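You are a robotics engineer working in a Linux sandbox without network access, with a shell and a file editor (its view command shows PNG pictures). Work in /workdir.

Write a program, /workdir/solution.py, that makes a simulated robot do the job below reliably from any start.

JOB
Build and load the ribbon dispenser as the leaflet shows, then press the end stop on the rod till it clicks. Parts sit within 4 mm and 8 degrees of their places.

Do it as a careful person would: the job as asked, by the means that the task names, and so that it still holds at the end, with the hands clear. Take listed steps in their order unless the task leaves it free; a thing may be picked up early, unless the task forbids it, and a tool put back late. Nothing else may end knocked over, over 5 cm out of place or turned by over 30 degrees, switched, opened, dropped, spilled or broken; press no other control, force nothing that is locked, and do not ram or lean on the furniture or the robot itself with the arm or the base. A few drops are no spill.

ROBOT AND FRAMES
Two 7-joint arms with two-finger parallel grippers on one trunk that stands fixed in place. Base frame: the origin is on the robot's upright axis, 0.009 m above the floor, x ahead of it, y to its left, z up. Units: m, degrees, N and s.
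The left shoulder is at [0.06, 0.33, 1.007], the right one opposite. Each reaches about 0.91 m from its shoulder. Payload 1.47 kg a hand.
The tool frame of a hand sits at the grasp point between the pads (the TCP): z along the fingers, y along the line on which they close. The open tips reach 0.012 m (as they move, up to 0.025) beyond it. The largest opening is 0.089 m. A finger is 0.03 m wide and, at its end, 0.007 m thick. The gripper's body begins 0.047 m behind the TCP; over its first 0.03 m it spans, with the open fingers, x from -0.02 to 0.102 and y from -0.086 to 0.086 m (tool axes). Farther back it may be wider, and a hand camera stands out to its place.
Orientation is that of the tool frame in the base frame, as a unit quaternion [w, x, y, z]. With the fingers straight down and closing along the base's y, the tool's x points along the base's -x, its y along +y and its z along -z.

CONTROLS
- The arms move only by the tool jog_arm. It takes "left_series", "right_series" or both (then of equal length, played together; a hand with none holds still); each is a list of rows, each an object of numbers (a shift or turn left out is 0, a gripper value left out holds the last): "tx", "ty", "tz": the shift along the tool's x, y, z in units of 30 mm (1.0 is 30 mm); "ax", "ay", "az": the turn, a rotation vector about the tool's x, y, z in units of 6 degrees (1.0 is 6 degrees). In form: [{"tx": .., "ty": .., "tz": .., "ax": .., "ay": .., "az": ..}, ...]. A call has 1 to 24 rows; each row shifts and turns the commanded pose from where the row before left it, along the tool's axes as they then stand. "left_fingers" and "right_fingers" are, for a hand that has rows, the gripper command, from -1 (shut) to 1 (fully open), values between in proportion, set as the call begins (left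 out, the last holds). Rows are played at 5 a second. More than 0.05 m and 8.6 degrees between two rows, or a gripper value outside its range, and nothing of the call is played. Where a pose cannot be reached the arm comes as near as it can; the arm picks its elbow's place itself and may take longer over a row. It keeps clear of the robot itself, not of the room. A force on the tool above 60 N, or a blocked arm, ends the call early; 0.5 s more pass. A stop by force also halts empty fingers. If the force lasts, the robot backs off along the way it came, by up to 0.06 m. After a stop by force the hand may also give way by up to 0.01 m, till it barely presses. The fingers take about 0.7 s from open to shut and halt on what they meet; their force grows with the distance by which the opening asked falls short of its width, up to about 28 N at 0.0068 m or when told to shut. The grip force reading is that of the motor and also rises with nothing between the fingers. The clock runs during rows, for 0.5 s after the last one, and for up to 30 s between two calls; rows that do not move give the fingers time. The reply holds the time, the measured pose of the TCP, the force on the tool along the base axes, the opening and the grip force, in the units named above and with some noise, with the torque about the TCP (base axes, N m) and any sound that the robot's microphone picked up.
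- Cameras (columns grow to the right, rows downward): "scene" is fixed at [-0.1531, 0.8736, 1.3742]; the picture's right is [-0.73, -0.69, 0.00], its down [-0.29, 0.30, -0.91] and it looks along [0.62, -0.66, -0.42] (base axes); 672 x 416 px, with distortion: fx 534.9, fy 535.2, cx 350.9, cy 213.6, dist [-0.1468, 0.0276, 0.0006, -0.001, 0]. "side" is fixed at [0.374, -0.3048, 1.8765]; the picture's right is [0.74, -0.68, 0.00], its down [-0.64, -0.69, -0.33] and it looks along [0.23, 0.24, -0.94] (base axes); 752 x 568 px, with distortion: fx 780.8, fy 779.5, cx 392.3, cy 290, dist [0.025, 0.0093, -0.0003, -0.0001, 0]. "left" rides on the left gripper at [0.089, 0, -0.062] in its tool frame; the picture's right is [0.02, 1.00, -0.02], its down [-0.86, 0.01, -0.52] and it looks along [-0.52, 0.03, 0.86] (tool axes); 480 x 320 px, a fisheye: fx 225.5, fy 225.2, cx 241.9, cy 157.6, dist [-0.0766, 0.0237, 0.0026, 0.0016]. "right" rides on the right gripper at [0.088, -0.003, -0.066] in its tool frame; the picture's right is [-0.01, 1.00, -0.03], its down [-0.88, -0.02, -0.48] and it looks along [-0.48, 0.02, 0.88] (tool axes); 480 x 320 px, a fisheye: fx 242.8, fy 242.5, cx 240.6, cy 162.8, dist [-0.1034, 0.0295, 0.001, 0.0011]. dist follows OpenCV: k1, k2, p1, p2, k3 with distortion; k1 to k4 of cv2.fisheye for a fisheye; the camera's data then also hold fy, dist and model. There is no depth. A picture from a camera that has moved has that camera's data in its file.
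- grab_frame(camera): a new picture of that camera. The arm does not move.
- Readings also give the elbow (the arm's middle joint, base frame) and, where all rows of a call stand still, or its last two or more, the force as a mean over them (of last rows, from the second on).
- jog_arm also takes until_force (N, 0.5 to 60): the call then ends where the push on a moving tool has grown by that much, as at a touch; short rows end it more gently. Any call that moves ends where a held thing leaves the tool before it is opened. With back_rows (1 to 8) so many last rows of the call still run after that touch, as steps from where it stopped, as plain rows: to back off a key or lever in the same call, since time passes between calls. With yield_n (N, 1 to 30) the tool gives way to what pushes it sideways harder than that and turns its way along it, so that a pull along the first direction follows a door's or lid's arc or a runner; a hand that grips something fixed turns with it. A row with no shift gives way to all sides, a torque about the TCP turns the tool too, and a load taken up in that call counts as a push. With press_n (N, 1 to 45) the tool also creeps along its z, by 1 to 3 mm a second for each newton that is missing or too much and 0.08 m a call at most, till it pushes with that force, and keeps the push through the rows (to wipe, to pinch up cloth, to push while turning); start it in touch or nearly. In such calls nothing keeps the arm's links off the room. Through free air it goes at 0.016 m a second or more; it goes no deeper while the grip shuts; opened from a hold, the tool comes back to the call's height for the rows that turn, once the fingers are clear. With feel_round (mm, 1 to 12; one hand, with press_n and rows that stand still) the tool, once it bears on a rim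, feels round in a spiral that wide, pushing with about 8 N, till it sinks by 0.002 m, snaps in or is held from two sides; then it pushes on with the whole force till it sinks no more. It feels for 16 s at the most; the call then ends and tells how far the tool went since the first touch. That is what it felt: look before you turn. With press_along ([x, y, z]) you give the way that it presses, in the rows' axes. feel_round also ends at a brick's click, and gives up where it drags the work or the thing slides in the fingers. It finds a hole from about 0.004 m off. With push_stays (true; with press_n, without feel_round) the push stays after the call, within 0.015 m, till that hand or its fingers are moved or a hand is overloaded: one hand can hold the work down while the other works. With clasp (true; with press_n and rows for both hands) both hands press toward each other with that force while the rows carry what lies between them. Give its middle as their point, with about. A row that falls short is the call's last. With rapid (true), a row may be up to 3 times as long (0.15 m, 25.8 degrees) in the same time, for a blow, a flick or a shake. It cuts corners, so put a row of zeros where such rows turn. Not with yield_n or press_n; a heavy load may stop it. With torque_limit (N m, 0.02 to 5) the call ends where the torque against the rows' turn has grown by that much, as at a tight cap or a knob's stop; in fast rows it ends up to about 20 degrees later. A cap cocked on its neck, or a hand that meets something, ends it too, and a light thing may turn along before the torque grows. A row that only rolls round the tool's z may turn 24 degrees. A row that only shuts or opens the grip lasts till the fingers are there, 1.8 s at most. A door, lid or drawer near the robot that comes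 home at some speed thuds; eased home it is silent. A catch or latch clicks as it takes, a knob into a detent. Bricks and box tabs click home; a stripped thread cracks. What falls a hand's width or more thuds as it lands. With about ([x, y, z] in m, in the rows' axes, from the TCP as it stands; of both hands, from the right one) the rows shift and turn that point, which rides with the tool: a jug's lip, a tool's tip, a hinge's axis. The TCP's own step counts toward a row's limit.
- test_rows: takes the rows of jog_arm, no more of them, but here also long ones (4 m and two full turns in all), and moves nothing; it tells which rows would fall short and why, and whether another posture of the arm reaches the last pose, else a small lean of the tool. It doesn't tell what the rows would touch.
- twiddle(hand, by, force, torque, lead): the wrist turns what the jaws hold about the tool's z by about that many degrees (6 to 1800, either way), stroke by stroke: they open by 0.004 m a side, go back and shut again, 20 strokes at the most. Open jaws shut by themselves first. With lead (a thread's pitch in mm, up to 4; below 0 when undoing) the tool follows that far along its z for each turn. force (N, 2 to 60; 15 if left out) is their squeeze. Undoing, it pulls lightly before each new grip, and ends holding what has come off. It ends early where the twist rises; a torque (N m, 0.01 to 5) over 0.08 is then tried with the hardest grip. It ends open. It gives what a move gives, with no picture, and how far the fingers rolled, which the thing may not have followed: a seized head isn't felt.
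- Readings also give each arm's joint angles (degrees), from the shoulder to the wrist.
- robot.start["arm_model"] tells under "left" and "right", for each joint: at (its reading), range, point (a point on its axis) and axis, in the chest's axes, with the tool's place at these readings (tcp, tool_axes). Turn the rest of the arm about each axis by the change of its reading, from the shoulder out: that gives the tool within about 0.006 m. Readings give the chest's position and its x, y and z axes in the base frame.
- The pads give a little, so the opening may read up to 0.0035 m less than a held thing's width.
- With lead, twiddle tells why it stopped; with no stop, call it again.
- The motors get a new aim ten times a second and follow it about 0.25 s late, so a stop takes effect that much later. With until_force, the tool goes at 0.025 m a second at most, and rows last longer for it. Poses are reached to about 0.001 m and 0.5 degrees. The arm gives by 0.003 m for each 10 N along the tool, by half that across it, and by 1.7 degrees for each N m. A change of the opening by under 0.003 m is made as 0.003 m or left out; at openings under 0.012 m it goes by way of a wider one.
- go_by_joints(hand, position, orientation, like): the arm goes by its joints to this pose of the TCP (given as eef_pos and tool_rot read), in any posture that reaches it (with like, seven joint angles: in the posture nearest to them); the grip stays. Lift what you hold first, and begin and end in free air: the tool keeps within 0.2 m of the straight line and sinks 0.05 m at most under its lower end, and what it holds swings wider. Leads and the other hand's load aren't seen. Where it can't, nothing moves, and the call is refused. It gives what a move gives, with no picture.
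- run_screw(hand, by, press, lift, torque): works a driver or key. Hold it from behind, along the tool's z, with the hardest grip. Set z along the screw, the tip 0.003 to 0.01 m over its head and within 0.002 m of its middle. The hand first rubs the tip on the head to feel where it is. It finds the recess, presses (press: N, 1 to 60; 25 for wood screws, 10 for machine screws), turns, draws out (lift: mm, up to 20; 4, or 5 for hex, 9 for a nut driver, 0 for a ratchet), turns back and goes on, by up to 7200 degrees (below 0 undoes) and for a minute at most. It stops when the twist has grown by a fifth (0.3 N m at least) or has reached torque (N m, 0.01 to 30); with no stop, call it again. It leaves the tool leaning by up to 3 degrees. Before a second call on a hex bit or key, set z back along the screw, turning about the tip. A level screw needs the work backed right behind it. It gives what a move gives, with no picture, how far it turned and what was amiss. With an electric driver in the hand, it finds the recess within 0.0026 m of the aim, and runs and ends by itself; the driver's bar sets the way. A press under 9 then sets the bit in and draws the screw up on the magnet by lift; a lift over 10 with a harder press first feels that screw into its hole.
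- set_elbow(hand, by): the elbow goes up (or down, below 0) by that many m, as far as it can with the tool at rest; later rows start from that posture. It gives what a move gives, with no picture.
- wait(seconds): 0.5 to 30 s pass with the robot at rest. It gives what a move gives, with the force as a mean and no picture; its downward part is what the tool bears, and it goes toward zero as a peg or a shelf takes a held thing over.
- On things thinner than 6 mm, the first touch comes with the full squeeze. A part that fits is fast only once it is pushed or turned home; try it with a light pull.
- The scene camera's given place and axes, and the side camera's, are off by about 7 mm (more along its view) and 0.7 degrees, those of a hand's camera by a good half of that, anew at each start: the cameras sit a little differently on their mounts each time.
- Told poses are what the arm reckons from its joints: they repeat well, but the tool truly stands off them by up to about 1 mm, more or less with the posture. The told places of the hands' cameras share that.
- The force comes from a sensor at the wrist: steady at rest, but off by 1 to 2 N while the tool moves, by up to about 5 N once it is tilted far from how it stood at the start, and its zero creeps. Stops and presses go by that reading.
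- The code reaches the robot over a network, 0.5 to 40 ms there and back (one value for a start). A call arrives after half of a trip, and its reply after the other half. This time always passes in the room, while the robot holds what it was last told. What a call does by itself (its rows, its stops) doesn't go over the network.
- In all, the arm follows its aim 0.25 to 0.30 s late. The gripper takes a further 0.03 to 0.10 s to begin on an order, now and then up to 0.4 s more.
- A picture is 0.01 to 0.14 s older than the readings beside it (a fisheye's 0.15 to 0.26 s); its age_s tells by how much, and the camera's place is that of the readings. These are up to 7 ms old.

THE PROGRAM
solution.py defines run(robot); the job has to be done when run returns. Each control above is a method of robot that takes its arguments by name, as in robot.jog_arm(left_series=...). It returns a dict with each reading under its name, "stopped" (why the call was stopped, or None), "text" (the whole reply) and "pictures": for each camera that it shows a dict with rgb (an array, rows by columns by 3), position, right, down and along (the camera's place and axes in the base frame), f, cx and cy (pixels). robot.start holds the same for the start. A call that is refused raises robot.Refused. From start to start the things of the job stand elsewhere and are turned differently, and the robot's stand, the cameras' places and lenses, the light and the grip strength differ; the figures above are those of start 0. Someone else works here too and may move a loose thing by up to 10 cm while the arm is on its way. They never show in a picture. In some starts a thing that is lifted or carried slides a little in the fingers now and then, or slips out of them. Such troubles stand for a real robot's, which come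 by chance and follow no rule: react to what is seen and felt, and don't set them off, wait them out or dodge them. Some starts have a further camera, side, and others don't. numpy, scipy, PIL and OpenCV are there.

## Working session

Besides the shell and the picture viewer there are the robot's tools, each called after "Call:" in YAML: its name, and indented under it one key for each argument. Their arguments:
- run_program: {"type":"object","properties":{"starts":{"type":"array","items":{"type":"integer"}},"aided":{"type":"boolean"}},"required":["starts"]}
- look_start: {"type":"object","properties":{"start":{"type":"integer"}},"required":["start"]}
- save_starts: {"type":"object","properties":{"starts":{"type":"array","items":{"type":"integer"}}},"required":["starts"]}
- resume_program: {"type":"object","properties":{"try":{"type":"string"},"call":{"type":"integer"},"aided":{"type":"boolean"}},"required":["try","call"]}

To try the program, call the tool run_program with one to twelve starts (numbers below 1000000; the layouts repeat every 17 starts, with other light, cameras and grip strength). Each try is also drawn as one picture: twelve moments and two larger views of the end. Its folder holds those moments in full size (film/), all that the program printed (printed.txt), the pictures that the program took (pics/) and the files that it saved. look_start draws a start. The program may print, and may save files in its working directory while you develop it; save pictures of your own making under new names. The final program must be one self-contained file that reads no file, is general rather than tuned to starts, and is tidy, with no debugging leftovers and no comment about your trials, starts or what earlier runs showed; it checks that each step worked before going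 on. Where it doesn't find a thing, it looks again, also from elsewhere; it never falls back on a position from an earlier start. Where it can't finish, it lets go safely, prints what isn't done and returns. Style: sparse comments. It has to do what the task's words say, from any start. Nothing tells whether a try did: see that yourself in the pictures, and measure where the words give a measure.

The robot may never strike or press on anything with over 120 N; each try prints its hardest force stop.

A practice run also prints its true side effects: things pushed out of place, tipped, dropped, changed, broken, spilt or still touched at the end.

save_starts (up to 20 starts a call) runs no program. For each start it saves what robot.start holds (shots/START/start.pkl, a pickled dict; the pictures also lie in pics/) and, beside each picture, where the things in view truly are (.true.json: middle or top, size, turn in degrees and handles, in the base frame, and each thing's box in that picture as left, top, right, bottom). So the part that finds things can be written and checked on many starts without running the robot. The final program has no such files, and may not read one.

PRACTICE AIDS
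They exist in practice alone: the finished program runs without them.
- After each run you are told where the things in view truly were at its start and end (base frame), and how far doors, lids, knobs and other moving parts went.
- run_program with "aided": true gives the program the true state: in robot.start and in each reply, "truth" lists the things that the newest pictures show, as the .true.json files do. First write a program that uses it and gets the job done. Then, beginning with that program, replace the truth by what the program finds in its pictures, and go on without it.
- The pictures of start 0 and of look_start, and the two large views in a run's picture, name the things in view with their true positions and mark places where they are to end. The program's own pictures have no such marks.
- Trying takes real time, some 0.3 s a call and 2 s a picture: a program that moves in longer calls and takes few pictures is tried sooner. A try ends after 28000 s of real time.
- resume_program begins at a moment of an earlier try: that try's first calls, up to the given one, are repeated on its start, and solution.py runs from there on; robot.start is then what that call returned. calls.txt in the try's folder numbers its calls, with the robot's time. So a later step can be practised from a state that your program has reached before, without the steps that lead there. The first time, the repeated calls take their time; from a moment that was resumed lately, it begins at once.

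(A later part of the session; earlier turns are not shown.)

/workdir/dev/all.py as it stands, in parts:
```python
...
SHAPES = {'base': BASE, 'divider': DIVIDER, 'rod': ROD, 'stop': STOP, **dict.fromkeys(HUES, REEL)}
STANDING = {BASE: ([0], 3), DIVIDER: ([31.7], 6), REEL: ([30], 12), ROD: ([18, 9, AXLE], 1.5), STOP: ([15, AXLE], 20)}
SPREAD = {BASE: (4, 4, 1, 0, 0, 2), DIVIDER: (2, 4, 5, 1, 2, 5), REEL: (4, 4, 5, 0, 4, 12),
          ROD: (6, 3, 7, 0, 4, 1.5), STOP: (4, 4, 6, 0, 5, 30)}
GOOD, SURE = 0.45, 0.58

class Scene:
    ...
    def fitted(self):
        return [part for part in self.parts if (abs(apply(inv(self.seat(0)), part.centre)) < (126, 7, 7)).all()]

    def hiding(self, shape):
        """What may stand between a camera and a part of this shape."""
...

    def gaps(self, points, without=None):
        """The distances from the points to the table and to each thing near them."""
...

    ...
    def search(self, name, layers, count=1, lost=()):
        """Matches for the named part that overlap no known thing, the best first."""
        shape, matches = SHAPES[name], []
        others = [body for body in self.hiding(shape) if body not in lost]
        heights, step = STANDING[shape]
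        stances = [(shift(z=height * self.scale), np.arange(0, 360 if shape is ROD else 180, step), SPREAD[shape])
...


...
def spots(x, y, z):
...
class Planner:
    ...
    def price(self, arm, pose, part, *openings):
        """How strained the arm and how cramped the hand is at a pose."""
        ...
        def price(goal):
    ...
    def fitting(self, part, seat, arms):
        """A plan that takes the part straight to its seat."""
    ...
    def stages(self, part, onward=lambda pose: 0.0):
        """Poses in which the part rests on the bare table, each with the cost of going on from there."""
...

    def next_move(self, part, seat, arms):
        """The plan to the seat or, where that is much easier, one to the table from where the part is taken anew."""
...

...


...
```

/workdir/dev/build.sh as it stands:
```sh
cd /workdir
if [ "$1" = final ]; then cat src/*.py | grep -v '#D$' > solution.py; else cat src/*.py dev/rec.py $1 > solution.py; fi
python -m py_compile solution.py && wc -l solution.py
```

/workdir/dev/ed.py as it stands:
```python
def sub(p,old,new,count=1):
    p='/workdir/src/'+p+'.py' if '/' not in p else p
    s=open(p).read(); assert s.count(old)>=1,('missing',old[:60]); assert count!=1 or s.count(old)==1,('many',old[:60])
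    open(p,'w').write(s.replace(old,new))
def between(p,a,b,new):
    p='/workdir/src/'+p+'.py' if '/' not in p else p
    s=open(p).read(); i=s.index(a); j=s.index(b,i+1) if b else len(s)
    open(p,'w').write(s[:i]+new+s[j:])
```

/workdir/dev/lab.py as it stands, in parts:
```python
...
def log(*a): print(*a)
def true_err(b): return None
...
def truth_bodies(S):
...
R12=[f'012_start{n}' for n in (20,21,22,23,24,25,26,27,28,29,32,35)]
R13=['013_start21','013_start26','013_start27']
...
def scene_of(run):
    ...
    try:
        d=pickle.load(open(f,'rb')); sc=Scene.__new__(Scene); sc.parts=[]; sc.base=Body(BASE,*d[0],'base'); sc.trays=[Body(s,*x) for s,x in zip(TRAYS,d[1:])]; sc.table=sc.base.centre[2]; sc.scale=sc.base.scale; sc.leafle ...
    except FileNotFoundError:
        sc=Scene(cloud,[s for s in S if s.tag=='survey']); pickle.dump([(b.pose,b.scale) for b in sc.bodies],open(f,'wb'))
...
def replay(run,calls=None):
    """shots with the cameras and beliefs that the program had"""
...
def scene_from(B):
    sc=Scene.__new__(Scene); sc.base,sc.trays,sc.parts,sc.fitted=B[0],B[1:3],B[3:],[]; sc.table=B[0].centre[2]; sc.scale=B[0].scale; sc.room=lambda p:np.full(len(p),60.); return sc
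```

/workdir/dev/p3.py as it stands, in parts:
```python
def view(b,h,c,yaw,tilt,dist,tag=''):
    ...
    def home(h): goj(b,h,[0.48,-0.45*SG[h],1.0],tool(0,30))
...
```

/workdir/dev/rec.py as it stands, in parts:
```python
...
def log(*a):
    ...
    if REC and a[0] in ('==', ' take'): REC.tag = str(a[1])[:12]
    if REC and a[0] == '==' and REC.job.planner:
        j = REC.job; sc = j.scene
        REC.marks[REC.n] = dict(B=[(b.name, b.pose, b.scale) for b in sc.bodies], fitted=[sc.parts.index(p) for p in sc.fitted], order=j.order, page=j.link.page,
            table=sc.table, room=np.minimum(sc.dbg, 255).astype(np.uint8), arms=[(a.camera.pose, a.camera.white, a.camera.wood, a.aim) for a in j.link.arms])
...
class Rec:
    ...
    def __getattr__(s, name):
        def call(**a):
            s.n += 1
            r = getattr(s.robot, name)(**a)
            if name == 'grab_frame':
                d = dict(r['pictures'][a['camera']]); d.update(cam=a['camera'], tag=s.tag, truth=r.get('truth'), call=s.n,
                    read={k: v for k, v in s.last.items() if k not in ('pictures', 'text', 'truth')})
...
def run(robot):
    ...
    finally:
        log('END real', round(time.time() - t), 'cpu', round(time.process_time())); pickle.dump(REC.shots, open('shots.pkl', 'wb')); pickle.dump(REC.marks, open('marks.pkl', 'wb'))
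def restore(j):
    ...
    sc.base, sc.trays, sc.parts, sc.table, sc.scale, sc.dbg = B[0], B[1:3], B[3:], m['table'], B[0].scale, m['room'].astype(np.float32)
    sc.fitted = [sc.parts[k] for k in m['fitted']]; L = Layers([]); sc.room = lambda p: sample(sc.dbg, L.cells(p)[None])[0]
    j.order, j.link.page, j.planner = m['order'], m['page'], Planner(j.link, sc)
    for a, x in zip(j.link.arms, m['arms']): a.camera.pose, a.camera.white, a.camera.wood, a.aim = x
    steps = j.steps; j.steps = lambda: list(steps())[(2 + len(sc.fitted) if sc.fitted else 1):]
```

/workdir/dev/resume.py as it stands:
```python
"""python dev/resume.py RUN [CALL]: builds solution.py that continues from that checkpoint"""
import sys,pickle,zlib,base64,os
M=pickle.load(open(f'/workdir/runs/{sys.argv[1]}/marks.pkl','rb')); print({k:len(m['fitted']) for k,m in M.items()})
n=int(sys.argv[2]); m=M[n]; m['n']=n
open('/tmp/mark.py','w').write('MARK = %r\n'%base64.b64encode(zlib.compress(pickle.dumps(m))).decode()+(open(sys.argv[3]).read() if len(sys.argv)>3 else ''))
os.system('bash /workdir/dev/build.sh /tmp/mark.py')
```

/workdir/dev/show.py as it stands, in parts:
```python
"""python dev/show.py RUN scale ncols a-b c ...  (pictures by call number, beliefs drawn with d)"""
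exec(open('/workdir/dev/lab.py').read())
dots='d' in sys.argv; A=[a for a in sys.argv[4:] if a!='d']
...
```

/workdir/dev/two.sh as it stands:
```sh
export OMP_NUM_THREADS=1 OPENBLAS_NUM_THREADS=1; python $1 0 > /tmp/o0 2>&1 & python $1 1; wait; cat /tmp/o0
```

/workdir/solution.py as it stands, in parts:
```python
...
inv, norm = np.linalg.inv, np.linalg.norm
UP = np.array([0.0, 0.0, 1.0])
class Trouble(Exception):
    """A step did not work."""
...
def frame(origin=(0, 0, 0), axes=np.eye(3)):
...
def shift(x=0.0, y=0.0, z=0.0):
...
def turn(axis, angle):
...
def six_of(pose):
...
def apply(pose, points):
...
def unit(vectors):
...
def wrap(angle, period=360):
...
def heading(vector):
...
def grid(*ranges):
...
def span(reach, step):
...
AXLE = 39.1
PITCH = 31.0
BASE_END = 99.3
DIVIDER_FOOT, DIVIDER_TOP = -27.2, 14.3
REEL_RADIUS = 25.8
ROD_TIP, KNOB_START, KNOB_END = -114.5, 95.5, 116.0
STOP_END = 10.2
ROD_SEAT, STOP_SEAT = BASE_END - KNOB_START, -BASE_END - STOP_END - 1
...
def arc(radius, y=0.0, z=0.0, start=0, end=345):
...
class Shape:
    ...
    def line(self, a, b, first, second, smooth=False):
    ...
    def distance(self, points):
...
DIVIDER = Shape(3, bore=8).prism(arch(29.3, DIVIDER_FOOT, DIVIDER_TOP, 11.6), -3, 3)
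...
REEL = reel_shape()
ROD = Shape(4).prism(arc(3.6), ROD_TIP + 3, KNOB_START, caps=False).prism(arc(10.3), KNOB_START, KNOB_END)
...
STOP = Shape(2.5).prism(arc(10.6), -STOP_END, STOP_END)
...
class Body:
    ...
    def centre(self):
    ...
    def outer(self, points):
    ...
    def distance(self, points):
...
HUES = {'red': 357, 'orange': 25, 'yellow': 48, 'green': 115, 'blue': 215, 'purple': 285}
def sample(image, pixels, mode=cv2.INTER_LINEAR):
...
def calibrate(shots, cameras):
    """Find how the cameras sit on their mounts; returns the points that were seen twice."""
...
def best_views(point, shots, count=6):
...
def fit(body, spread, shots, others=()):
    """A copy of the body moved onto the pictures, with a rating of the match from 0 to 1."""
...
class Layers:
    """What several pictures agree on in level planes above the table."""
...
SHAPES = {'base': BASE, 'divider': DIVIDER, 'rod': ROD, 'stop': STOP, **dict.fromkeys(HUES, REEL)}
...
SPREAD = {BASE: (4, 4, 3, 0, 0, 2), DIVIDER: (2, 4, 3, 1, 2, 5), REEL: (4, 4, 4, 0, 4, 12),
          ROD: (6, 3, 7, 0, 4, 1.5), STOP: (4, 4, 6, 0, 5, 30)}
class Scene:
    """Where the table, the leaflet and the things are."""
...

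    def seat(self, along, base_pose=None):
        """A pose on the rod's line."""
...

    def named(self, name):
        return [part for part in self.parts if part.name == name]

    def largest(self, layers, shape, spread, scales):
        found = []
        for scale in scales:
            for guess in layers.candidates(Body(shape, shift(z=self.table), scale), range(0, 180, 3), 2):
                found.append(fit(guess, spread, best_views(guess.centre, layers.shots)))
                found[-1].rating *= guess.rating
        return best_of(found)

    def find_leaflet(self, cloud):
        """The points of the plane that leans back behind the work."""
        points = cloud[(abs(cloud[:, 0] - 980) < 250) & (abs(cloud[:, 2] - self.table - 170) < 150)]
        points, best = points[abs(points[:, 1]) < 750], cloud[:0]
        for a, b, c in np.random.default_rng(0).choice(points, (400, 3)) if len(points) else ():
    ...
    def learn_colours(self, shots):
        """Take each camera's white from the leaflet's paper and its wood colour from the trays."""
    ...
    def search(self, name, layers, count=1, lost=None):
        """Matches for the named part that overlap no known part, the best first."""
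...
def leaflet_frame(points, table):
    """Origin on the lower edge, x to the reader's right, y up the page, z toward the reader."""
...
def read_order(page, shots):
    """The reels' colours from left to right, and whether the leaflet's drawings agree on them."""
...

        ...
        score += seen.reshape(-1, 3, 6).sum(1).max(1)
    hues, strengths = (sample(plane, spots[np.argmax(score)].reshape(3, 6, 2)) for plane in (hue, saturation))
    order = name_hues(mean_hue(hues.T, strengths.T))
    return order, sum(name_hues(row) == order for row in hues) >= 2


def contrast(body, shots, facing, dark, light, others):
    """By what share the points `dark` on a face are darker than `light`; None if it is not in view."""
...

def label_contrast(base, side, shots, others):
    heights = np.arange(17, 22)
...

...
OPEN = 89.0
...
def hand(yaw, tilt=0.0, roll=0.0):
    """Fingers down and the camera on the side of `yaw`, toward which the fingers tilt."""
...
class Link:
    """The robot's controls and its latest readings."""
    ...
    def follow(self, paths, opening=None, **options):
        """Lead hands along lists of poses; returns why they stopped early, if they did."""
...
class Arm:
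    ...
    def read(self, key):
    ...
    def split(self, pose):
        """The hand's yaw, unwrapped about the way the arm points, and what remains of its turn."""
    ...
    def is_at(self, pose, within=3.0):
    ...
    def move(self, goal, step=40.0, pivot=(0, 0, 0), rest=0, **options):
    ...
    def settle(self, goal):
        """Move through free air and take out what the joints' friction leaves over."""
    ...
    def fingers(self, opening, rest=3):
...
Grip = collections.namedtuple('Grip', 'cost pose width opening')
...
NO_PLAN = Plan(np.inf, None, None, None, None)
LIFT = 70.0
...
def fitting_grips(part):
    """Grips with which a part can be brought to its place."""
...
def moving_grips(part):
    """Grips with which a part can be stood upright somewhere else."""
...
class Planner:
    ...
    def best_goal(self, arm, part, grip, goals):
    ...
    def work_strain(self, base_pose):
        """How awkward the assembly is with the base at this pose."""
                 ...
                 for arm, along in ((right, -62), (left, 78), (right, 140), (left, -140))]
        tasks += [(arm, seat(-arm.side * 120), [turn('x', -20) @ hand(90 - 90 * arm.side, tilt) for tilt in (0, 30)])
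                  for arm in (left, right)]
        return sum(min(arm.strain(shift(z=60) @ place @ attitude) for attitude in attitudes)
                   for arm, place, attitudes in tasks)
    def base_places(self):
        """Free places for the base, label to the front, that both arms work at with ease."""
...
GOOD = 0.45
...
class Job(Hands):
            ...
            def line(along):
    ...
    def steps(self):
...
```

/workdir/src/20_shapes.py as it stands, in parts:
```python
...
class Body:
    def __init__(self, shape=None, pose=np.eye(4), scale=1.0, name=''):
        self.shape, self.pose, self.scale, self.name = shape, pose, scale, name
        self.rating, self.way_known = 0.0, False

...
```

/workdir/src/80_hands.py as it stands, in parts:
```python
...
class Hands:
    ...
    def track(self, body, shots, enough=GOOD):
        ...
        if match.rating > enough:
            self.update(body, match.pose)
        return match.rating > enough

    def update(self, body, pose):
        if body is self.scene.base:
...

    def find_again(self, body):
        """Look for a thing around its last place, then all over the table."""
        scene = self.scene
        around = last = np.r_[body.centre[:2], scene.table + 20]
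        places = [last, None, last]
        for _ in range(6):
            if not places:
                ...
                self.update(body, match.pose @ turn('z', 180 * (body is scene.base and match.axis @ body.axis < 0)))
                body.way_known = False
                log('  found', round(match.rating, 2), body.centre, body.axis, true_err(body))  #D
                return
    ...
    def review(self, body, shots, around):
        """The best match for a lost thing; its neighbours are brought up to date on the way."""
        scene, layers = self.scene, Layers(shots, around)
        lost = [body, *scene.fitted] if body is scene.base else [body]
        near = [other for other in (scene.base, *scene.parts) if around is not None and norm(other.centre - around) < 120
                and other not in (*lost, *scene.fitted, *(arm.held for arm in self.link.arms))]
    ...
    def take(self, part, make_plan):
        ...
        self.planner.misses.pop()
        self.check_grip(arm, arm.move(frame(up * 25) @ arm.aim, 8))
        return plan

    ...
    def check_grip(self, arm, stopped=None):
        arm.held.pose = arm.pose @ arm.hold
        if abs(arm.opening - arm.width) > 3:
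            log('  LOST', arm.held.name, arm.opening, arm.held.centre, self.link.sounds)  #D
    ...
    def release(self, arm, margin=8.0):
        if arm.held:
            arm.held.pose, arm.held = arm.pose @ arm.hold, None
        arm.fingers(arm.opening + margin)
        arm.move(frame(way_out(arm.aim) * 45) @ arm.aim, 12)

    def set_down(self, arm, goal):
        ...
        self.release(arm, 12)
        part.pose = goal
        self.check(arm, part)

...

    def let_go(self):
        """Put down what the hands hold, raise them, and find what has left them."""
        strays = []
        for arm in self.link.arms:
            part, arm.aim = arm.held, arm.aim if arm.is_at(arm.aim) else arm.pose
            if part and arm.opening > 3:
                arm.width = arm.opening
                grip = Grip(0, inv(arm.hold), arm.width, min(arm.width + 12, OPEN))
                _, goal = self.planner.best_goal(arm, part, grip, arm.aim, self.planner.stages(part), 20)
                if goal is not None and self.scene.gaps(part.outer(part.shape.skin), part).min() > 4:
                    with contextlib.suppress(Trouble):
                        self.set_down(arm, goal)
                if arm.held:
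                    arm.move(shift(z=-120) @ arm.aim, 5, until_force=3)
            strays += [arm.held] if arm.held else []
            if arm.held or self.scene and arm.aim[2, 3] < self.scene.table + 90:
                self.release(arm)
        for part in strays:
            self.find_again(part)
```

View /workdir/runs/016_start13/film.png

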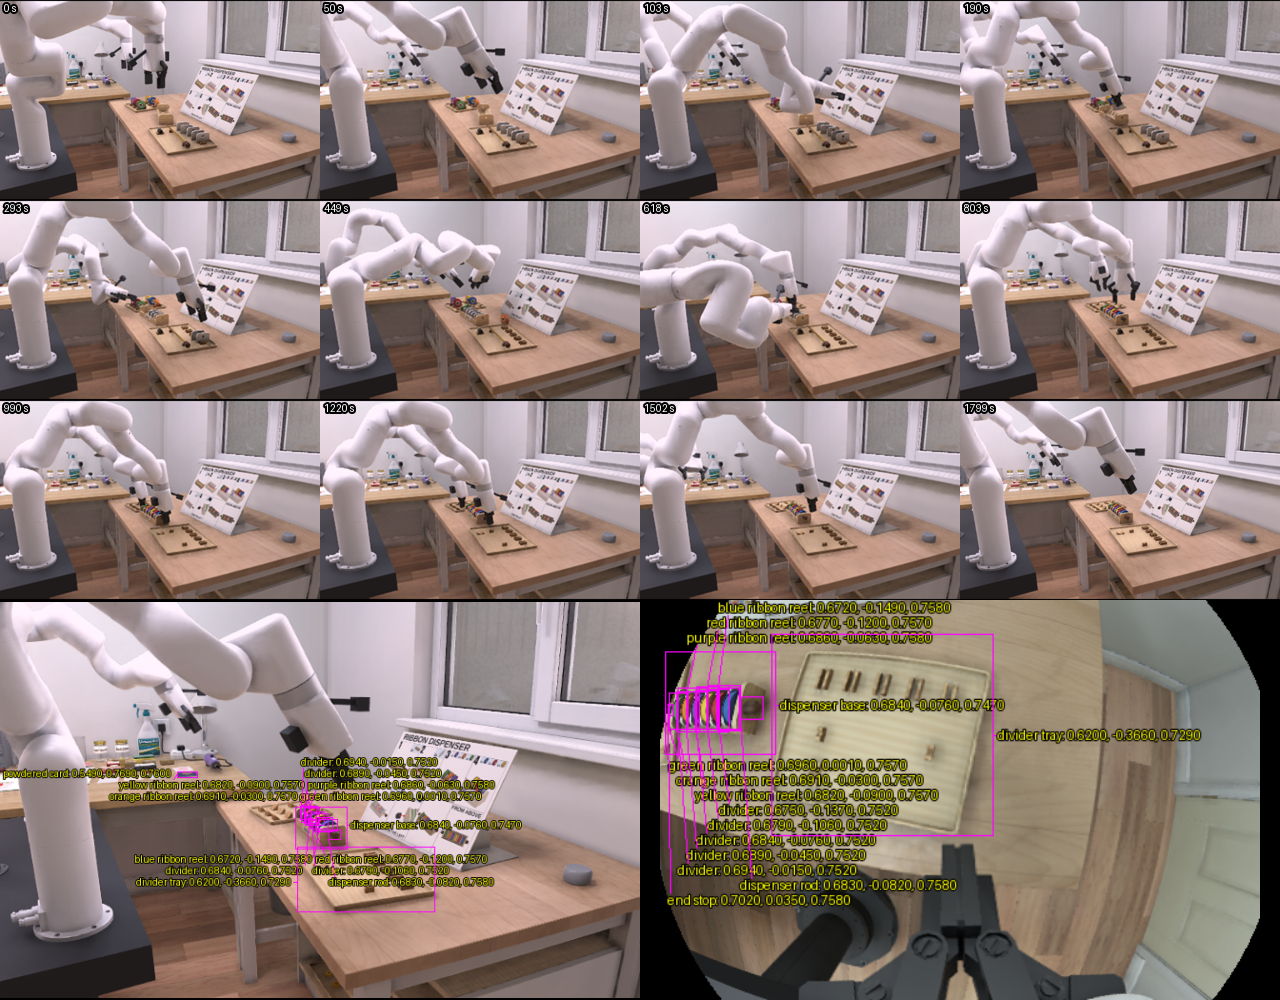

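```bash
cd /workdir && grep -h "  ! " runs/01[56]_*/log.txt | sed 's/^[0-9]* *//' | cut -c1-110 | sort | uniq -c | sort -rn | head -12
cat > /tmp/e.py <<'EOF'
exec(open('/workdir/dev/ed.py').read())
sub('20_shapes', "self.rating, self.way_known = 0.0, False", "self.rating, self.way_known, self.lost = 0.0, False, False")
sub('20_shapes', "BASE_END = 99.3\n", "SLOTS, BAYS = np.arange(2, -3, -1) * PITCH, np.arange(-2.5, 3) * PITCH\nBASE_END = 99.3\n")
sub('55_read', """    hues, strengths = (sample(plane, spots[np.argmax(score)].reshape(3, 6, 2)) for plane in (hue, saturation))
""", """    hues, strengths, _ = cv2.split(cv2.cvtColor(sample(mosaic, spots[np.argmax(score)].reshape(3, 6, 2)), cv2.COLOR_RGB2HSV))
""")
sub('50_scene', "GOOD, SURE = 0.45, 0.58", "TOLERANCE = {DIVIDER: (3.5, 7), REEL: ((6, 4, 4), 10), ROD: ((6, 4, 4), 3), STOP: ((9, 5, 5), 20)}\nGOOD, SURE = 0.45, 0.58")
between('50_scene', "    def gaps(self", "    def seat(self", '''    def gaps(self, points, *without):
        """The distances from the points to the table and to each thing near them."""
        near = [body for body in self.bodies if norm(points - body.centre, axis=1).min() < body.shape.reach + 40]
        return np.array([points[:, 2].min() - self.table]
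                        + [body.distance(points).min() for body in near if body not in without])

    def clearance(self, points, moving):
        return min(self.gaps(points, *self.with_load(moving))[1:], default=40.0)

    def with_load(self, body):
        return [body, *self.fitted] if body is self.base else [body]

    def update(self, body, pose):
        change = pose @ inv(body.pose)
        for moved in self.with_load(body):
            moved.pose = change @ moved.pose

''')
sub('50_scene', """    def named(self, name):
        return [part for part in self.parts if part.name == name]
""", '''    def named(self, name):
        return [part for part in self.parts if part.name == name]

    def offset(self, part, along):
        return apply(inv(self.seat(along)), part.centre)

    def is_seated(self, part, along):
        within, askew = TOLERANCE[part.shape]
        return (abs(self.offset(part, along)) < within).all() and abs(part.axis @ self.base.axis) > np.cos(np.radians(askew))

    def is_threaded(self, part):
        """Whether this is the rod, with its tip in the base or through it."""
        tip = apply(inv(self.seat(-10)), part.outer((ROD_TIP, 0, 0)))
        return part.shape is ROD and part.axis @ self.base.axis > 0.97 and (abs(tip) < (110, 6, 6)).all()
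''')
sub('50_scene', "DIVIDER: ([31.7], 6), REEL: ([30], 12), ROD: ([18, 9, AXLE], 1.5), STOP", "DIVIDER: ([31.7, AXLE], 6), REEL: ([30, AXLE], 12),\n            ROD: ([18, 9, AXLE], 1.5), STOP")
sub('50_scene', """        shape, matches = SHAPES[name], []
        others = [body for body in self.hiding(shape) if body not in lost]
""", """        shape = SHAPES[name]
        others = [body for body in self.hiding(shape) if body not in lost]
        matches = [fit(body, SPREAD[shape], best_views(body.centre, layers.shots), others) for body in lost if body.name == name]
""")
sub('50_scene', "return [part for part in self.parts if (abs(apply(inv(self.seat(0)), part.centre)) < (126, 7, 7)).all()]", "return [part for part in self.parts if (abs(self.offset(part, 0)) < (126, 7, 7)).all()]")

sub('70_plan', """        tasks += [(arm, seat(-arm.side * 120), [turn('x', -20) @ hand(90 - 90 * arm.side, tilt) for tilt in (0, 30)])
                  for arm in (left, right)]
""", """        tasks += [(arm, seat(along), [turn('x', -20) @ hand(90 - 90 * arm.side, tilt) for tilt in (0, 30)])
                  for arm, along in ((left, -120), (right, 120), (right, 335))]
""")
between('70_plan', "    def next_move(self", None, '''    def relay(self, part, seat, arms, limit=20.0):
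        """A plan that puts the part on the table, from where it is easy to take to its seat."""
        def onward(pose):
            before, part.pose = part.pose, pose
            cost, part.pose = self.fitting(part, seat, arms).cost, before
            return cost

        return self.plan(part, self.stages(part, onward), moving_grips(part), limit=limit)

    def next_move(self, part, seat, arms):
        direct = self.fitting(part, seat, arms)
        relay = self.relay(part, seat, arms, min(20, direct.cost - 1.5)) if direct.cost > 4 else NO_PLAN
        return direct if relay is NO_PLAN else relay


''')

s=open('/workdir/src/80_hands.py').read()
i=s.index("    def update(self, body, pose):"); j=s.index("    def find_again")
s=s[:i]+s[j:]
s=s.replace("self.update(body, match.pose)","self.scene.update(body, match.pose)").replace("self.update(","scene.update(")
open('/workdir/src/80_hands.py','w').write(s)
sub('80_hands', """        scene = self.scene
        around = last = np.r_[body.centre[:2], scene.table + 20]
        places = [last, None, last]
""", """        scene, body.lost, body.way_known = self.scene, True, False
        last = np.r_[body.centre[:2], scene.table + 20]
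        places = [last, None, last]
""")
sub('80_hands', "                body.way_known = False\n", "                body.lost = False\n")
sub('80_hands', """        scene, layers = self.scene, Layers(shots, around)
        lost = [body, *scene.fitted] if body is scene.base else [body]
""", """        scene, layers, lost = self.scene, Layers(shots, around), self.scene.with_load(body)
""")
sub('80_hands', """        self.check_grip(arm, arm.move(frame(up * 25) @ arm.aim, 8))
""", """        if not self.scene.is_threaded(part):
            self.check_grip(arm, arm.move(frame(up * 25) @ arm.aim, 8))
""")
sub('80_hands', "        arm.held.pose = arm.pose @ arm.hold\n        if abs", "        self.scene.update(arm.held, arm.pose @ arm.hold)\n        if abs")
sub('80_hands', """        if arm.held:
            arm.held.pose, arm.held = arm.pose @ arm.hold, None
        arm.fingers""", """        if arm.held:
            self.scene.update(arm.held, arm.pose @ arm.hold)
        arm.held = None
        arm.fingers""")
sub('80_hands', "        part.pose = goal\n", "        self.scene.update(part, goal)\n")
between('80_hands', "    def let_go(self):", None, '''    def let_go(self):
        """Put down what the hands hold, on the bare table if possible, and raise them."""
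        for arm in self.link.arms:
            arm.aim = arm.aim if arm.is_at(arm.aim) else arm.pose
        for arm in sorted(self.link.arms, key=lambda arm: arm.held is not None):
            part = arm.held
            if part and arm.opening > 3 and self.scene.gaps(part.outer(part.shape.skin), part).min() > 4:
                arm.width = arm.opening
                grip = Grip(0, inv(arm.hold), arm.width, min(arm.width + 12, OPEN))
                _, goal = self.planner.best_goal(arm, part, grip, arm.aim, self.planner.stages(part), 20)
                if goal is not None:
                    with contextlib.suppress(Trouble):
                        self.set_down(arm, goal)
            if arm.held:
                part.lost = True
                if arm.opening > 3:
                    arm.move(shift(z=-120) @ arm.aim, 5, until_force=3)
            if arm.held or self.scene and arm.aim[2, 3] < self.scene.table + 90:
                self.release(arm)


''')
EOF
python /tmp/e.py
cat > src/90_job.py <<'EOF'
# ---------------------------------------------------------------- the job

ATTEMPTS = 7
ROD_START = BASE_END - ROD_TIP + 8
FINGER_BACK = 16.5


class Job(Hands):
    def __init__(self, robot):
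        super().__init__(Link(robot))
        self.order, self.site, self.inspected, self.clicked = [], np.eye(4), False, False

    def survey(self):
        """Find the table, the leaflet and the parts, first from afar and then from close by."""
        shots, close = self.look_over(), []
        self.map_scene(shots)
        first = self.nearest_arm(self.scene.trays[0].centre)
        for tray, arm in zip(self.scene.trays, (first, first.other)):
            close.append(self.look_round(tray.centre + UP * 20, 240, arm))
            shots += close[-1] + self.look_at_leaflet(arm, (30, 15), (130, -15))
        self.map_scene(shots)
        self.scene.learn_colours(shots)
        order = self.read_leaflet(shots)
        self.count_parts([Layers(views, tray.centre) for views, tray in zip(close, self.scene.trays)], Layers(shots))
        self.order = order

    def map_scene(self, shots):
        scene = Scene(calibrate(shots, [arm.camera for arm in self.link.arms]), shots)
        log('scene', round(scene.table, 1), round(scene.scale, 3), true_err(scene.base), [round(b.rating, 2) for b in scene.bodies], len(scene.leaflet))  #D
        if len(scene.leaflet) < 12:
            raise Trouble('the leaflet was not found')
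        self.scene, self.planner, self.link.page = scene, Planner(self.link, scene), leaflet_frame(scene.leaflet, scene.table)

    def look_at_leaflet(self, arm, *views):
        return sum((self.look(arm, apply(self.link.page, (along, 120, 0)), bearing, 50, 270) for along, bearing in views), [])

    def read_leaflet(self, shots):
        order, sure = read_order(self.link.page, shots)
        for arm in self.link.arms:
            if not sure:
                log('unsure', order)  #D
                order, sure = read_order(self.link.page, self.look_at_leaflet(arm, (0, 0), (80, 0), (160, 0)))
        log('order', order, sure)  #D
        if not sure:
            raise Trouble('the leaflet could not be read')
        return order

    def count_parts(self, trays, everywhere):
        scene = self.scene
        for name in (*HUES, 'divider', 'rod', 'stop'):
            count, tray = 5 if name == 'divider' else 1, int(name not in HUES)
            for layers in (trays[tray], everywhere):
                if missing := count - len(scene.named(name)):
                    scene.parts += [match for match in scene.search(name, layers, count)[:missing] if match.rating > GOOD]
            log(' ', name, [(round(p.rating, 2), true_err(p)) for p in scene.named(name)])  #D
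            while len(scene.named(name)) < count:
                scene.parts.append(Body(SHAPES[name], scene.trays[tray].pose, scene.scale, name))
                scene.parts[-1].lost = True

    def find_way_round(self, body, faces, distance, measure, threshold):
        """Turn a thing's frame so that its mark is on the first of two opposite faces."""
        def outward(face):
            return unit((body.outer(face) - body.centre) * (1, 1, 0))

        views = sorted(itertools.product(faces, self.link.arms),
                       key=lambda view: norm(body.centre + 150 * outward(view[0]) - view[1].shoulder))
        for slant, (face, arm) in itertools.product((50, 65), views):
            shots = self.look(arm, body.outer(face), heading(-outward(face)), slant, distance)
            if shots and not self.track(body, shots):
                self.find_again(body)
                continue
            darker = measure(body, face, shots, [other for other in self.scene.bodies if other is not body])
            log('  mark', body.name, face, arm.name, darker)  #D
            if darker is not None and abs(darker / threshold - 1) > 0.35:
                body.pose = body.pose @ turn('z', 180 * ((darker > threshold) != (face == faces[0])))
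                body.way_known = True
                return
        raise Trouble(f'it was not seen which way round the {body.name} lies')

    def place_base(self):
        """Stand the base, label to the front, where both arms reach it well."""
        base, planner = self.scene.base, self.planner

        def good_places():
            if not base.way_known:
                self.find_way_round(base, [(0, -35.5, 19), (0, 35.5, 19)], 220, label_contrast, 0.11)
            places = planner.base_places()[:12]
            log('  place', [(round(c, 2), p[:2, 3], round(heading(p[:3, 0]))) for c, p in places[:2]], 'now', base.centre, round(heading(base.axis)), round(planner.work_strain(base.pose), 2))  #D
            if not places:
                raise Trouble('no place was found for the base')
            return places

        def make_plan():
            places = good_places()
            swing = wrap(heading(places[0][1][:3, 0]) - heading(base.axis))
            plans = (planner.plan(base, [(cost, pose @ turn('z', short)) for cost, pose in places], fitting_grips(base))
                     for short in (0, -swing / 2, 180 - swing / 2))
            return next((plan for plan in plans if plan is not NO_PLAN), NO_PLAN)

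        enough = planner.work_strain(good_places()[0][1]) + (4 if self.scene.fitted else 1)
        if base.axis[1] < 0 and planner.work_strain(base.pose) < enough:
            self.site = base.pose
        else:
            plan = self.take(base, make_plan)
            self.set_down(plan.arm, plan.goal)
            base.way_known = False

    def pick_up(self, part, seat, arms, choose):
        def make_plan():
            if part.shape is STOP and not (part.way_known or part.has_fallen):
                self.find_way_round(part, [(STOP_END, 0, 0), (-STOP_END, 0, 0)], 190, hole_contrast, 0.22)
            return choose(part, seat, arms)

        return self.take(part, make_plan)

    def fetch(self, part, along, arms=None):
        """Get a part into a hand that can fit it, by way of the table where need be."""
        for _ in range(4):
            seat = self.scene.seat(along)
            plan = self.pick_up(part, seat, arms, self.planner.next_move)
            if norm((plan.goal - seat)[:3, 3]) < 1:
                return plan.arm, inv(seat) @ plan.goal
            self.set_down(plan.arm, plan.goal)
        raise Trouble(f'the {part.name} could not be brought within reach')

    def leave(self, arm, along, margin=8.0):
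        """Let go of a part at its seat and see that it stays there."""
        scene, part = self.scene, arm.held
        self.release(arm, margin)
        if part.shape is REEL:
            part.pose = scene.seat(along)
        self.check(arm, part)
        log('  seated?', part.name, scene.offset(part, along), round(np.degrees(np.arccos(min(1, abs(part.axis @ scene.base.axis)))), 1))  #D
        if not scene.is_seated(part, along):
            raise Trouble(f'the {part.name} did not stay in its place')

    def fit_divider(self, along):
        scene = self.scene

        def effort(part):
            if scene.base.distance(part.outer(DIVIDER.skin)).min() < 30 and part.centre[2] > scene.table + 35:
                return 0.0
            return min(self.planner.fitting(part, scene.seat(along), None).cost, 20) + norm(scene.offset(part, 0)) / 100

        loose = [part for part in scene.named('divider') if not any(scene.is_seated(part, slot) for slot in SLOTS)]
        arm, likeness = self.fetch(min(loose, key=effort), along)
        for sweep in (1.8, -2.5, 3, -3.5, 2):
            seat = scene.seat(along) @ likeness
            self.carry(arm, seat, 35)
            if self.watch(arm, seat[:3, 3] + UP * 20, [(65, 55, 240)], [seat]) and self.slot_in(arm, along, likeness, sweep):
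                return self.leave(arm, along)
        raise Trouble('the divider did not go into its slot')

    def slot_in(self, arm, along, likeness, sweep):
        """Lean the divider, draw its lower edge over the slot till it catches, right it and push it home."""
        seat, foot = self.scene.seat(along), DIVIDER_FOOT * self.scene.scale

        def pose(x, height, lean):
            return seat @ shift(x, 0, foot + height) @ turn('y', lean) @ shift(z=-foot) @ likeness

        def height():
            return apply(inv(seat), arm.held.outer((0, 0, DIVIDER_FOOT)))[2] - foot

        lean = 10 * np.sign(sweep)
        self.guide(arm, pose(0, max(height(), 30), 0))
        self.guide(arm, pose(-sweep, 24, lean))
        self.guide(arm, pose(-sweep, 11, lean), 2, until_force=3)
        touch = height()
        self.guide(arm, pose(0.8 * sweep, touch - 2, lean), 1.5)
        self.guide(arm, pose(0.8 * sweep, touch - 3.5, 0), 1.5)
        self.guide(arm, pose(0.8 * sweep, -4, 0), 3, until_force=8)
        log('  slot', round(touch, 1), round(height(), 1), arm.read('contact_force'))  #D
        if height() < 2.5:
            return True
        self.guide(arm, pose(0, 35, 0))
        return False

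    def load_reel(self, reel, along):
        scene = self.scene
        arm, likeness = self.fetch(reel, along)
        for _ in range(3):
            seat = scene.seat(along) @ likeness
            self.carry(arm, seat, 48)
            if not self.watch(arm, seat[:3, 3] + UP * 25, [(65, 55, 240)], [seat]):
                continue
            seat = scene.seat(along) @ likeness
            arm.settle(shift(z=48) @ seat @ inv(arm.hold))
            if not self.guide(arm, shift(z=10) @ seat, until_force=4):
                self.guide(arm, seat, 2, until_force=3)
            log('  lowered', scene.offset(reel, along), arm.read('contact_force'))  #D
            if scene.offset(reel, along)[2] < 10:
                arm.move(shift(z=1) @ arm.aim)
                return self.leave(arm, along, 5)
            self.guide(arm, shift(z=50) @ seat)
        raise Trouble(f'the {reel.name} reel did not go into its bay')

    def inspect(self):
        """Look the whole dispenser over with both cameras."""
        scene, shots = self.scene, []
        for arm in self.link.arms:
            shots += self.look(arm, scene.seat(-30 * arm.side)[:3, 3], heading(scene.base.axis) + 90 - 35 * arm.side, 35, 220)
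        for body in scene.with_load(scene.base):
            if not self.track(body, shots, 0.8 * GOOD):
                self.find_again(body)
        log('  inspected', [(p.name, scene.offset(p, 0)) for p in scene.fitted])  #D

    def stand_by(self, choices, opening, gap):
        """Stand each hand `gap` outward of the easiest of its poses at an end of the base; returns those poses."""
        poses, standing = {}, {}
        for arm, options in choices.items():
            outward = frame(self.scene.base.axis * -arm.side * gap)
            poses[arm] = min(options, key=lambda pose: self.planner.price(arm, outward @ pose, None, opening))
            standing[arm] = outward @ poses[arm]
            self.travel(arm, shift(z=LIFT) @ standing[arm], opening)
            arm.fingers(opening)
        for arm, pose in standing.items():
            self.confirm(arm, shift(z=LIFT) @ pose)
            if arm.move(pose, 10, until_force=5):
                raise Trouble(f'the {arm.name} hand met something beside the base')
        return poses

    def line_up(self, arm, start):
        """Bring the held part onto the rod's line."""
        if norm(self.scene.offset(arm.held, 0)[1:]) > 8 and not self.scene.is_threaded(arm.held):
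            self.carry(arm, start, 30)
        self.guide(arm, start, until_force=4)

    def thread_rod(self, rod, stop):
        scene, (left, right) = self.scene, self.link.arms
        if abs(scene.offset(stop, 0)[1]) < 35:
            plan = self.pick_up(stop, scene.seat(STOP_SEAT), [left], self.planner.relay)
            self.set_down(plan.arm, plan.goal)
        _, likeness = self.fetch(rod, ROD_SEAT, [right])
        for y, z in ((0, 0), (0, 0), (0, 2), (0, -2), (2, 0), (-2, 0)):
            self.line_up(right, scene.seat(ROD_START) @ likeness)
            seen = self.watch(right, scene.seat(BASE_END + 10)[:3, 3], [(30, 10, 200), (-5, 65, 200)])
            if seen and self.push_through(rod, shift(0, y, z) @ likeness):
                return self.leave(right, ROD_SEAT)
        raise Trouble('the rod did not go through the holes')

    def push_through(self, rod, likeness):
        """Slide the rod home while the left hand backs the base; draw it out again if it jams."""
        scene, (left, right) = self.scene, self.link.arms
        wall, entry = scene.seat(-BASE_END) @ shift(-16), scene.seat(BASE_END)
        straddling = [wall @ turn('x', roll) @ hand(180) @ shift(z=-15) for roll in (0, 10, 20)]
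        left.move(self.stand_by({left: straddling}, 28, 8)[left], 3, until_force=3)
        right.settle(scene.seat(ROD_START) @ likeness @ inv(right.hold))
        for axis, angle in (('y', 0), ('y', 0.8), ('y', -0.8), ('z', 0.8), ('z', -0.8)):
            slant = entry @ turn(axis, angle) @ inv(entry)
            if angle:
                self.guide(right, slant @ scene.seat(scene.offset(rod, 0)[0] / scene.scale + 8) @ likeness)
            self.guide(right, slant @ scene.seat(ROD_SEAT - 4) @ likeness, until_force=6)
            short = scene.offset(rod, ROD_SEAT)[0]
            log('  pushed', scene.offset(rod, ROD_SEAT), right.read('contact_force'), left.read('contact_force'))  #D
            if not 3 < short < 195:
                break
        if short > 3:
            self.guide(right, scene.seat(ROD_START) @ likeness)
        left.move(frame(scene.base.axis * -25) @ left.aim, 10)
        left.move(shift(z=LIFT) @ left.aim)
        return short <= 3

    def press_poses(self, arm, along):
        """Poses in which the back of the shut fingers lies across the rod's line."""
        place = self.scene.seat(along) @ shift(-FINGER_BACK * arm.side)
        return [place @ hand(90, tilt) @ shift(z=-8) for tilt in (10, 20, 30)]

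    def fit_stop(self, stop):
        scene, left = self.scene, self.link.left
        _, likeness = self.fetch(stop, STOP_SEAT, [left])
        self.link.sounds.clear()
        for y, z in ((0, 0), (0, -2), (0, 2), (2, 0), (-2, 0)):
            start = scene.seat(STOP_SEAT - 25)
            self.line_up(left, start @ likeness)
            if self.watch(left, start[:3, 3], [(35, 60, 200)]) and self.slide_on(stop, shift(0, y, z - 0.7) @ likeness):
                return self.leave(left, STOP_SEAT)
        stop.way_known = False
        raise Trouble('the end stop did not go onto the rod')

    def slide_on(self, stop, likeness):
        """Push the end stop over the rod's tip while the right hand backs the knob."""
        scene, (left, right) = self.scene, self.link.arms
        backing = self.stand_by({right: self.press_poses(right, ROD_SEAT + KNOB_END)}, 0, 15)[right]
        right.move(backing, 3, until_force=3)
        left.settle(scene.seat(STOP_SEAT - 18) @ likeness @ inv(left.hold))
        left.move(frame(scene.base.axis * 30) @ left.aim, 3, until_force=7)
        self.check_grip(left)
        short = (right.pose - backing)[:3, 3] @ scene.base.axis - scene.offset(stop, STOP_SEAT)[0]
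        log('  slid', round(short, 1), scene.offset(stop, STOP_SEAT), right.read('contact_force'), left.read('contact_force'))  #D
        right.move(frame(scene.base.axis * 15) @ right.aim, 3)
        if short > 7:
            self.guide(left, scene.seat(STOP_SEAT - 25) @ likeness)
        return short <= 7

    def press(self):
        """Squeeze the end stop and the knob between the backs of both hands till the stop clicks."""
        scene, link, axis = self.scene, self.link, self.scene.base.axis
        ends = {link.left: STOP_SEAT - STOP_END, link.right: ROD_SEAT + KNOB_END}
        poses = self.stand_by({arm: self.press_poses(arm, along) for arm, along in ends.items()}, 0, 18)
        standing = {arm: arm.aim for arm in link.arms}
        for _ in range(24):
            stopped = link.follow({arm: [frame(axis * arm.side * step) @ arm.aim for step in (1.5, 3)] for arm in link.arms})
            force = min(-arm.side * arm.read('contact_force') @ axis for arm in link.arms)
            overrun = sum(arm.side * (arm.pose - poses[arm])[:3, 3] @ axis for arm in link.arms)
            self.clicked = any(word in sound for sound in link.sounds for word in ('snap', 'click'))
            if force > 2 or self.clicked: log('  press', round(force, 1), round(overrun, 1))  #D
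            if self.clicked or stopped or force > 45 or overrun > 12:
                break
        link.follow({arm: [frame((standing[arm] - arm.aim)[:3, 3] * share) @ arm.aim for share in np.arange(1, 21) / 20]
                     for arm in link.arms})
        link.follow({arm: [shift(z=LIFT * share) @ arm.aim for share in np.arange(1, 6) / 5] for arm in link.arms})
        if not self.clicked:
            raise Trouble('the end stop did not click')

    def loading_steps(self):
        scene = self.scene
        for number, along in enumerate(SLOTS, 1):
            if not any(scene.is_seated(part, along) for part in scene.named('divider')):
                yield f'fitting divider {number}', self.fit_divider, along
        for colour, along in zip(self.order, BAYS):
            if not scene.is_seated(reel := scene.named(colour)[0], along):
                yield f'loading the {colour} reel', self.load_reel, reel, along

    def remaining(self):
        """The steps that are still to be done, in their order: title, method and arguments."""
        if not self.order:
            yield 'the whole job', self.survey
            return
        scene = self.scene
        rod, stop = scene.named('rod')[0], scene.named('stop')[0]
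        for body in scene.bodies:
            if body.lost:
                yield f'finding the {body.name}', self.find_again, body
        if not self.clicked and norm(six_of(inv(self.site) @ scene.base.pose)) > 20:
            yield 'setting the base', self.place_base
        if not self.clicked and not scene.is_threaded(rod):
            yield from self.loading_steps()
        if not self.inspected:
            yield 'checking the dispenser', self.inspect
        if not self.clicked:
            if not scene.is_seated(stop, STOP_SEAT):
                if not scene.is_seated(rod, ROD_SEAT):
                    yield 'threading the rod', self.thread_rod, rod, stop
                yield 'putting on the end stop', self.fit_stop, stop
            yield 'pressing the end stop home', self.press

    def run(self):
        attempts, trouble = collections.Counter(), None
        while (step := next(self.remaining(), None)) and attempts[step[0]] < ATTEMPTS:
            title, method, *arguments = step
            attempts[title] += 1
            self.inspected = False
            try:
                log('==', title)  #D
                method(*arguments)
                if method == self.inspect:
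                    self.inspected, attempts[title] = True, 0
            except (Trouble, ArithmeticError, LookupError, TypeError, ValueError, cv2.error) as error:
                log('TROUBLE', error, '' if isinstance(error, Trouble) else traceback.format_exc())  #D
                trouble = error
                with contextlib.suppress(Trouble):
                    self.let_go()
        for arm in self.link.arms:
            with contextlib.suppress(Trouble):
                self.go_home(arm)
        if step:
            print(f'Not done: {", ".join(title for title, *_ in self.remaining())}. Last trouble: {trouble}.')
        elif amiss := [title for title, *_ in self.loading_steps()]:
            print(f'Not done well enough: {", ".join(amiss)}.')


def run(robot):
    Job(robot).run()
EOF
cat > /tmp/e.py <<'EOF'
exec(open('/workdir/dev/ed.py').read())
between('55_read', "def label_contrast", None, '''def label_contrast(base, face, shots, others):
    dark, light = (grid(along, [0], span(2, 1)) + face for along in (span(22, 1), (-31, -29, 29, 31)))
    return contrast(base, shots, (0, np.sign(face[1]), 0), dark, light, others)


def hole_contrast(stop, face, shots, others):
    dark, light = (np.c_[np.zeros(24), arc(radius)] + face for radius in (1.5, 7))
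    return contrast(stop, shots, np.sign(face), dark, light, others)


''')
sub('/workdir/dev/rec.py', "fitted=[sc.parts.index(p) for p in sc.fitted], order=j.order,", "flags=[(b.way_known, b.lost) for b in sc.bodies], title=a[1], front=sc.front, state=(j.site, j.clicked), order=j.order,")
sub('/workdir/dev/rec.py', "a[0] == '==' and REC.job.planner:", "a[0] == '==' and REC.job.order:")
sub('/workdir/dev/rec.py', """            s.n += 1
            r = getattr(s.robot, name)(**a)
""", """            r = getattr(s.robot, name)(**a)
            s.n += 1
""")
sub('/workdir/dev/rec.py', "    sc.fitted = [sc.parts[k] for k in m['fitted']]; L", "    sc.front = m['front']; j.site, j.clicked = m['state']; j.inspected = 'check' not in m['title']\n    for b, f in zip(B, m['flags']): b.way_known, b.lost = f\n    L")
sub('/workdir/dev/rec.py', "    steps = j.steps; j.steps = lambda: list(steps())[(2 + len(sc.fitted) if sc.fitted else 1):]\n", "")
sub('/workdir/dev/rec.py', "log('END real',", "log('END', REC.job.clicked, 'robot', round(REC.last['time']), 'real',")
sub('/workdir/dev/resume.py', "print({k:len(m['fitted']) for k,m in M.items()})", "print({k:m['title'][-10:] for k,m in M.items()}) if len(sys.argv)<3 else 0")
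sub('/workdir/dev/lab.py', "sc.base,sc.trays,sc.parts,sc.fitted=B[0],B[1:3],B[3:],[];", "sc.base,sc.trays,sc.parts,sc.front=B[0],B[1:3],B[3:],(0,400);")
sub('/workdir/dev/lab.py', "sc.leaflet=sc.find_leaflet(cloud)\n", "sc.leaflet=sc.find_leaflet(cloud); sc.front=(0,400)\n")
EOF
python /tmp/e.py; bash dev/build.sh; python -m pyflakes solution.py 2>&1 | head
```

```text
     63 ! jog_arm ['left hand out of reach, approached as far as the arm can']
      7 ! jog_arm ['right hand out of reach, approached as far as the arm can']
      5 ! jog_arm ['stopped in row 2 (left hand): the arm was blocked (hand on something outside); the commanded pose 
      1 ! jog_arm ['stopped in row 6 (right hand): the held thing left the tool; the commanded pose is now the measure
      1 ! jog_arm ['stopped in row 6 (left hand): the held thing left the tool; the commanded pose is now the measured
      1 ! jog_arm ['snap']
2045 solution.py
python3.13: No module named pyflakes
```

```bash
cd /workdir && cat > /tmp/t1.py <<'EOF'
exec(open('/workdir/dev/lab.py').read())
runs=(R12+R13+['016_start0','016_start8','016_start13','016_start14'])[int(sys.argv[1])::2]
for run in runs:
    t=time.time()
    if run[:3]=='016':
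        S=[s for s in replay(run,[(0,75)]) if s.tag.startswith('finding')]; cams=list({s.camera for s in S}); cloud=calibrate(S,cams); sc=Scene(cloud,S); sc.learn_colours(S)
    else:
        S,cams,sc=scene_of(run)
    T=truth_bodies(S)
    order,sure=read_order(leaflet_frame(sc.leaflet,sc.table),S)
    out=[]
    L=[Layers(best_views(tr.centre,S,3),tr.centre) for tr in sc.trays]
    for name in (*HUES,'divider','rod','stop'):
        n=5 if name=='divider' else 1
        M=sc.search(name,L[name not in HUES],n); sc.parts+=[m for m in M[:n] if m.rating>GOOD]
        e=max(min([norm(m.centre-b.centre) for b in T if b.name==name] or [-1]) for m in M[:n])
        out.append(f'{name[:2]} {M[n-1].rating:.2f}/{M[n].rating if len(M)>n else 0:.2f}'+(f' ERR{e:.0f}' if e>4.5 else ''))
    print(run[4:],''.join(o[0] for o in order),sure,' '.join(out).replace('0.','.'),round(time.time()-t),flush=True)
EOF
bash dev/two.sh /tmp/t1.py
```

```text
start21 bopyrg True re .68/.37 or .60/.33 ye .56/.34 gr .69/.29 bl .73/.36 pu .71/.31 di .63/.55 ro .72/.00 st .66/.00 12
start23 roygpb True re .58/.37 ERR5 or .63/.00 ERR7 ye .66/.36 gr .66/.00 bl .65/.00 ERR5 pu .65/.00 ERR7 di .61/.43 ERR11 ro .70/.00 ERR8 st .72/.21 ERR7 5
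start25 bogyrp True re .59/.16 or .67/.40 ye .60/.37 gr .69/.34 bl .58/.35 pu .66/.29 di .54/.50 ERR28 ro .67/.00 st .59/.00 14
start27 yogprb True re .69/.29 or .59/.36 ye .49/.33 gr .61/.39 bl .78/.00 ERR6 pu .68/.36 di .56/.42 ERR6 ro .46/.00 st .56/.44 22
start29 robgyp True re .64/.26 or .77/.37 ye .76/.00 gr .58/.30 bl .71/.28 pu .67/.28 di .58/.51 ERR8 ro .75/.00 st .54/.46 12
start35 yogprb True re .60/.24 ERR9 or .61/.37 ERR6 ye .54/.40 gr .59/.34 ERR11 bl .60/.26 ERR5 pu .60/.35 di .61/.35 ro .69/.00 ERR8 st .71/.00 ERR6 9
start26 roygpb True re .81/.00 or .76/.35 ye .65/.33 gr .66/.28 bl .75/.31 pu .81/.29 di .59/.50 ro .73/.00 st .68/.00 4
start0 goprby True re .73/.37 or .68/.35 ye .65/.35 gr .67/.32 bl .80/.42 pu .64/.00 di .66/.36 ro .73/.00 st .71/.00 17
start13 gopyrb True re .70/.28 or .75/.34 ye .72/.38 gr .71/.28 bl .71/.34 pu .63/.16 di .72/.38 ro .78/.00 st .65/.00 16
start20 rogpby True re .71/.33 or .64/.30 ye .66/.34 gr .58/.16 bl .70/.34 pu .68/.32 di .54/.38 ERR6 ro .75/.00 ERR5 st .61/.37 ERR7 12
start22 yogprb True re .57/.50 ERR14 or .59/.51 ERR13 ye .60/.30 ERR5 gr .52/.42 ERR12 bl .62/.36 ERR23 pu .66/.32 di .47/.38 ERR39 ro .68/.00 ERR5 st .51/.11 20
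start24 bopyrg True re .73/.38 or .60/.50 ye .66/.42 gr .59/.18 bl .75/.40 pu .58/.25 di .49/.47 ERR8 ro .67/.00 st .55/.00 15
start26 roygpb True re .80/.39 or .68/.42 ye .70/.31 gr .74/.39 bl .64/.28 pu .70/.31 di .51/.51 ERR11 ro .66/.00 st .59/.37 12
start28 gobpry True re .55/.33 or .65/.38 ye .57/.39 gr .58/.37 bl .65/.29 pu .65/.00 di .51/.37 ro .72/.00 ERR8 st .59/.53 19
start32 roygpb True re .61/.29 or .72/.37 ye .58/.26 gr .60/.38 ERR5 bl .69/.36 pu .60/.23 ERR5 di .58/.56 ERR16 ro .63/.00 st .59/.25 ERR6 13
start21 bopyrg True re .71/.30 or .65/.27 ye .69/.34 gr .74/.34 bl .79/.37 pu .73/.38 di .55/.50 ERR6 ro .66/.35 ERR8 st .62/.00 9
start27 yogprb True re .73/.35 or .69/.37 ye .66/.31 gr .72/.38 bl .67/.33 pu .77/.38 di .61/.43 ro .61/.00 st .59/.49 5
start8 bogyrp True re .69/.30 or .73/.37 ye .66/.31 gr .63/.35 bl .71/.33 pu .75/.35 di .50/.33 ERR9 ro .73/.00 st .72/.00 22
start14 boyprg True re .73/.35 or .66/.36 ye .63/.38 gr .67/.31 bl .71/.00 pu .59/.34 di .71/.69 ro .77/.00 ERR7 st .65/.00 15
```

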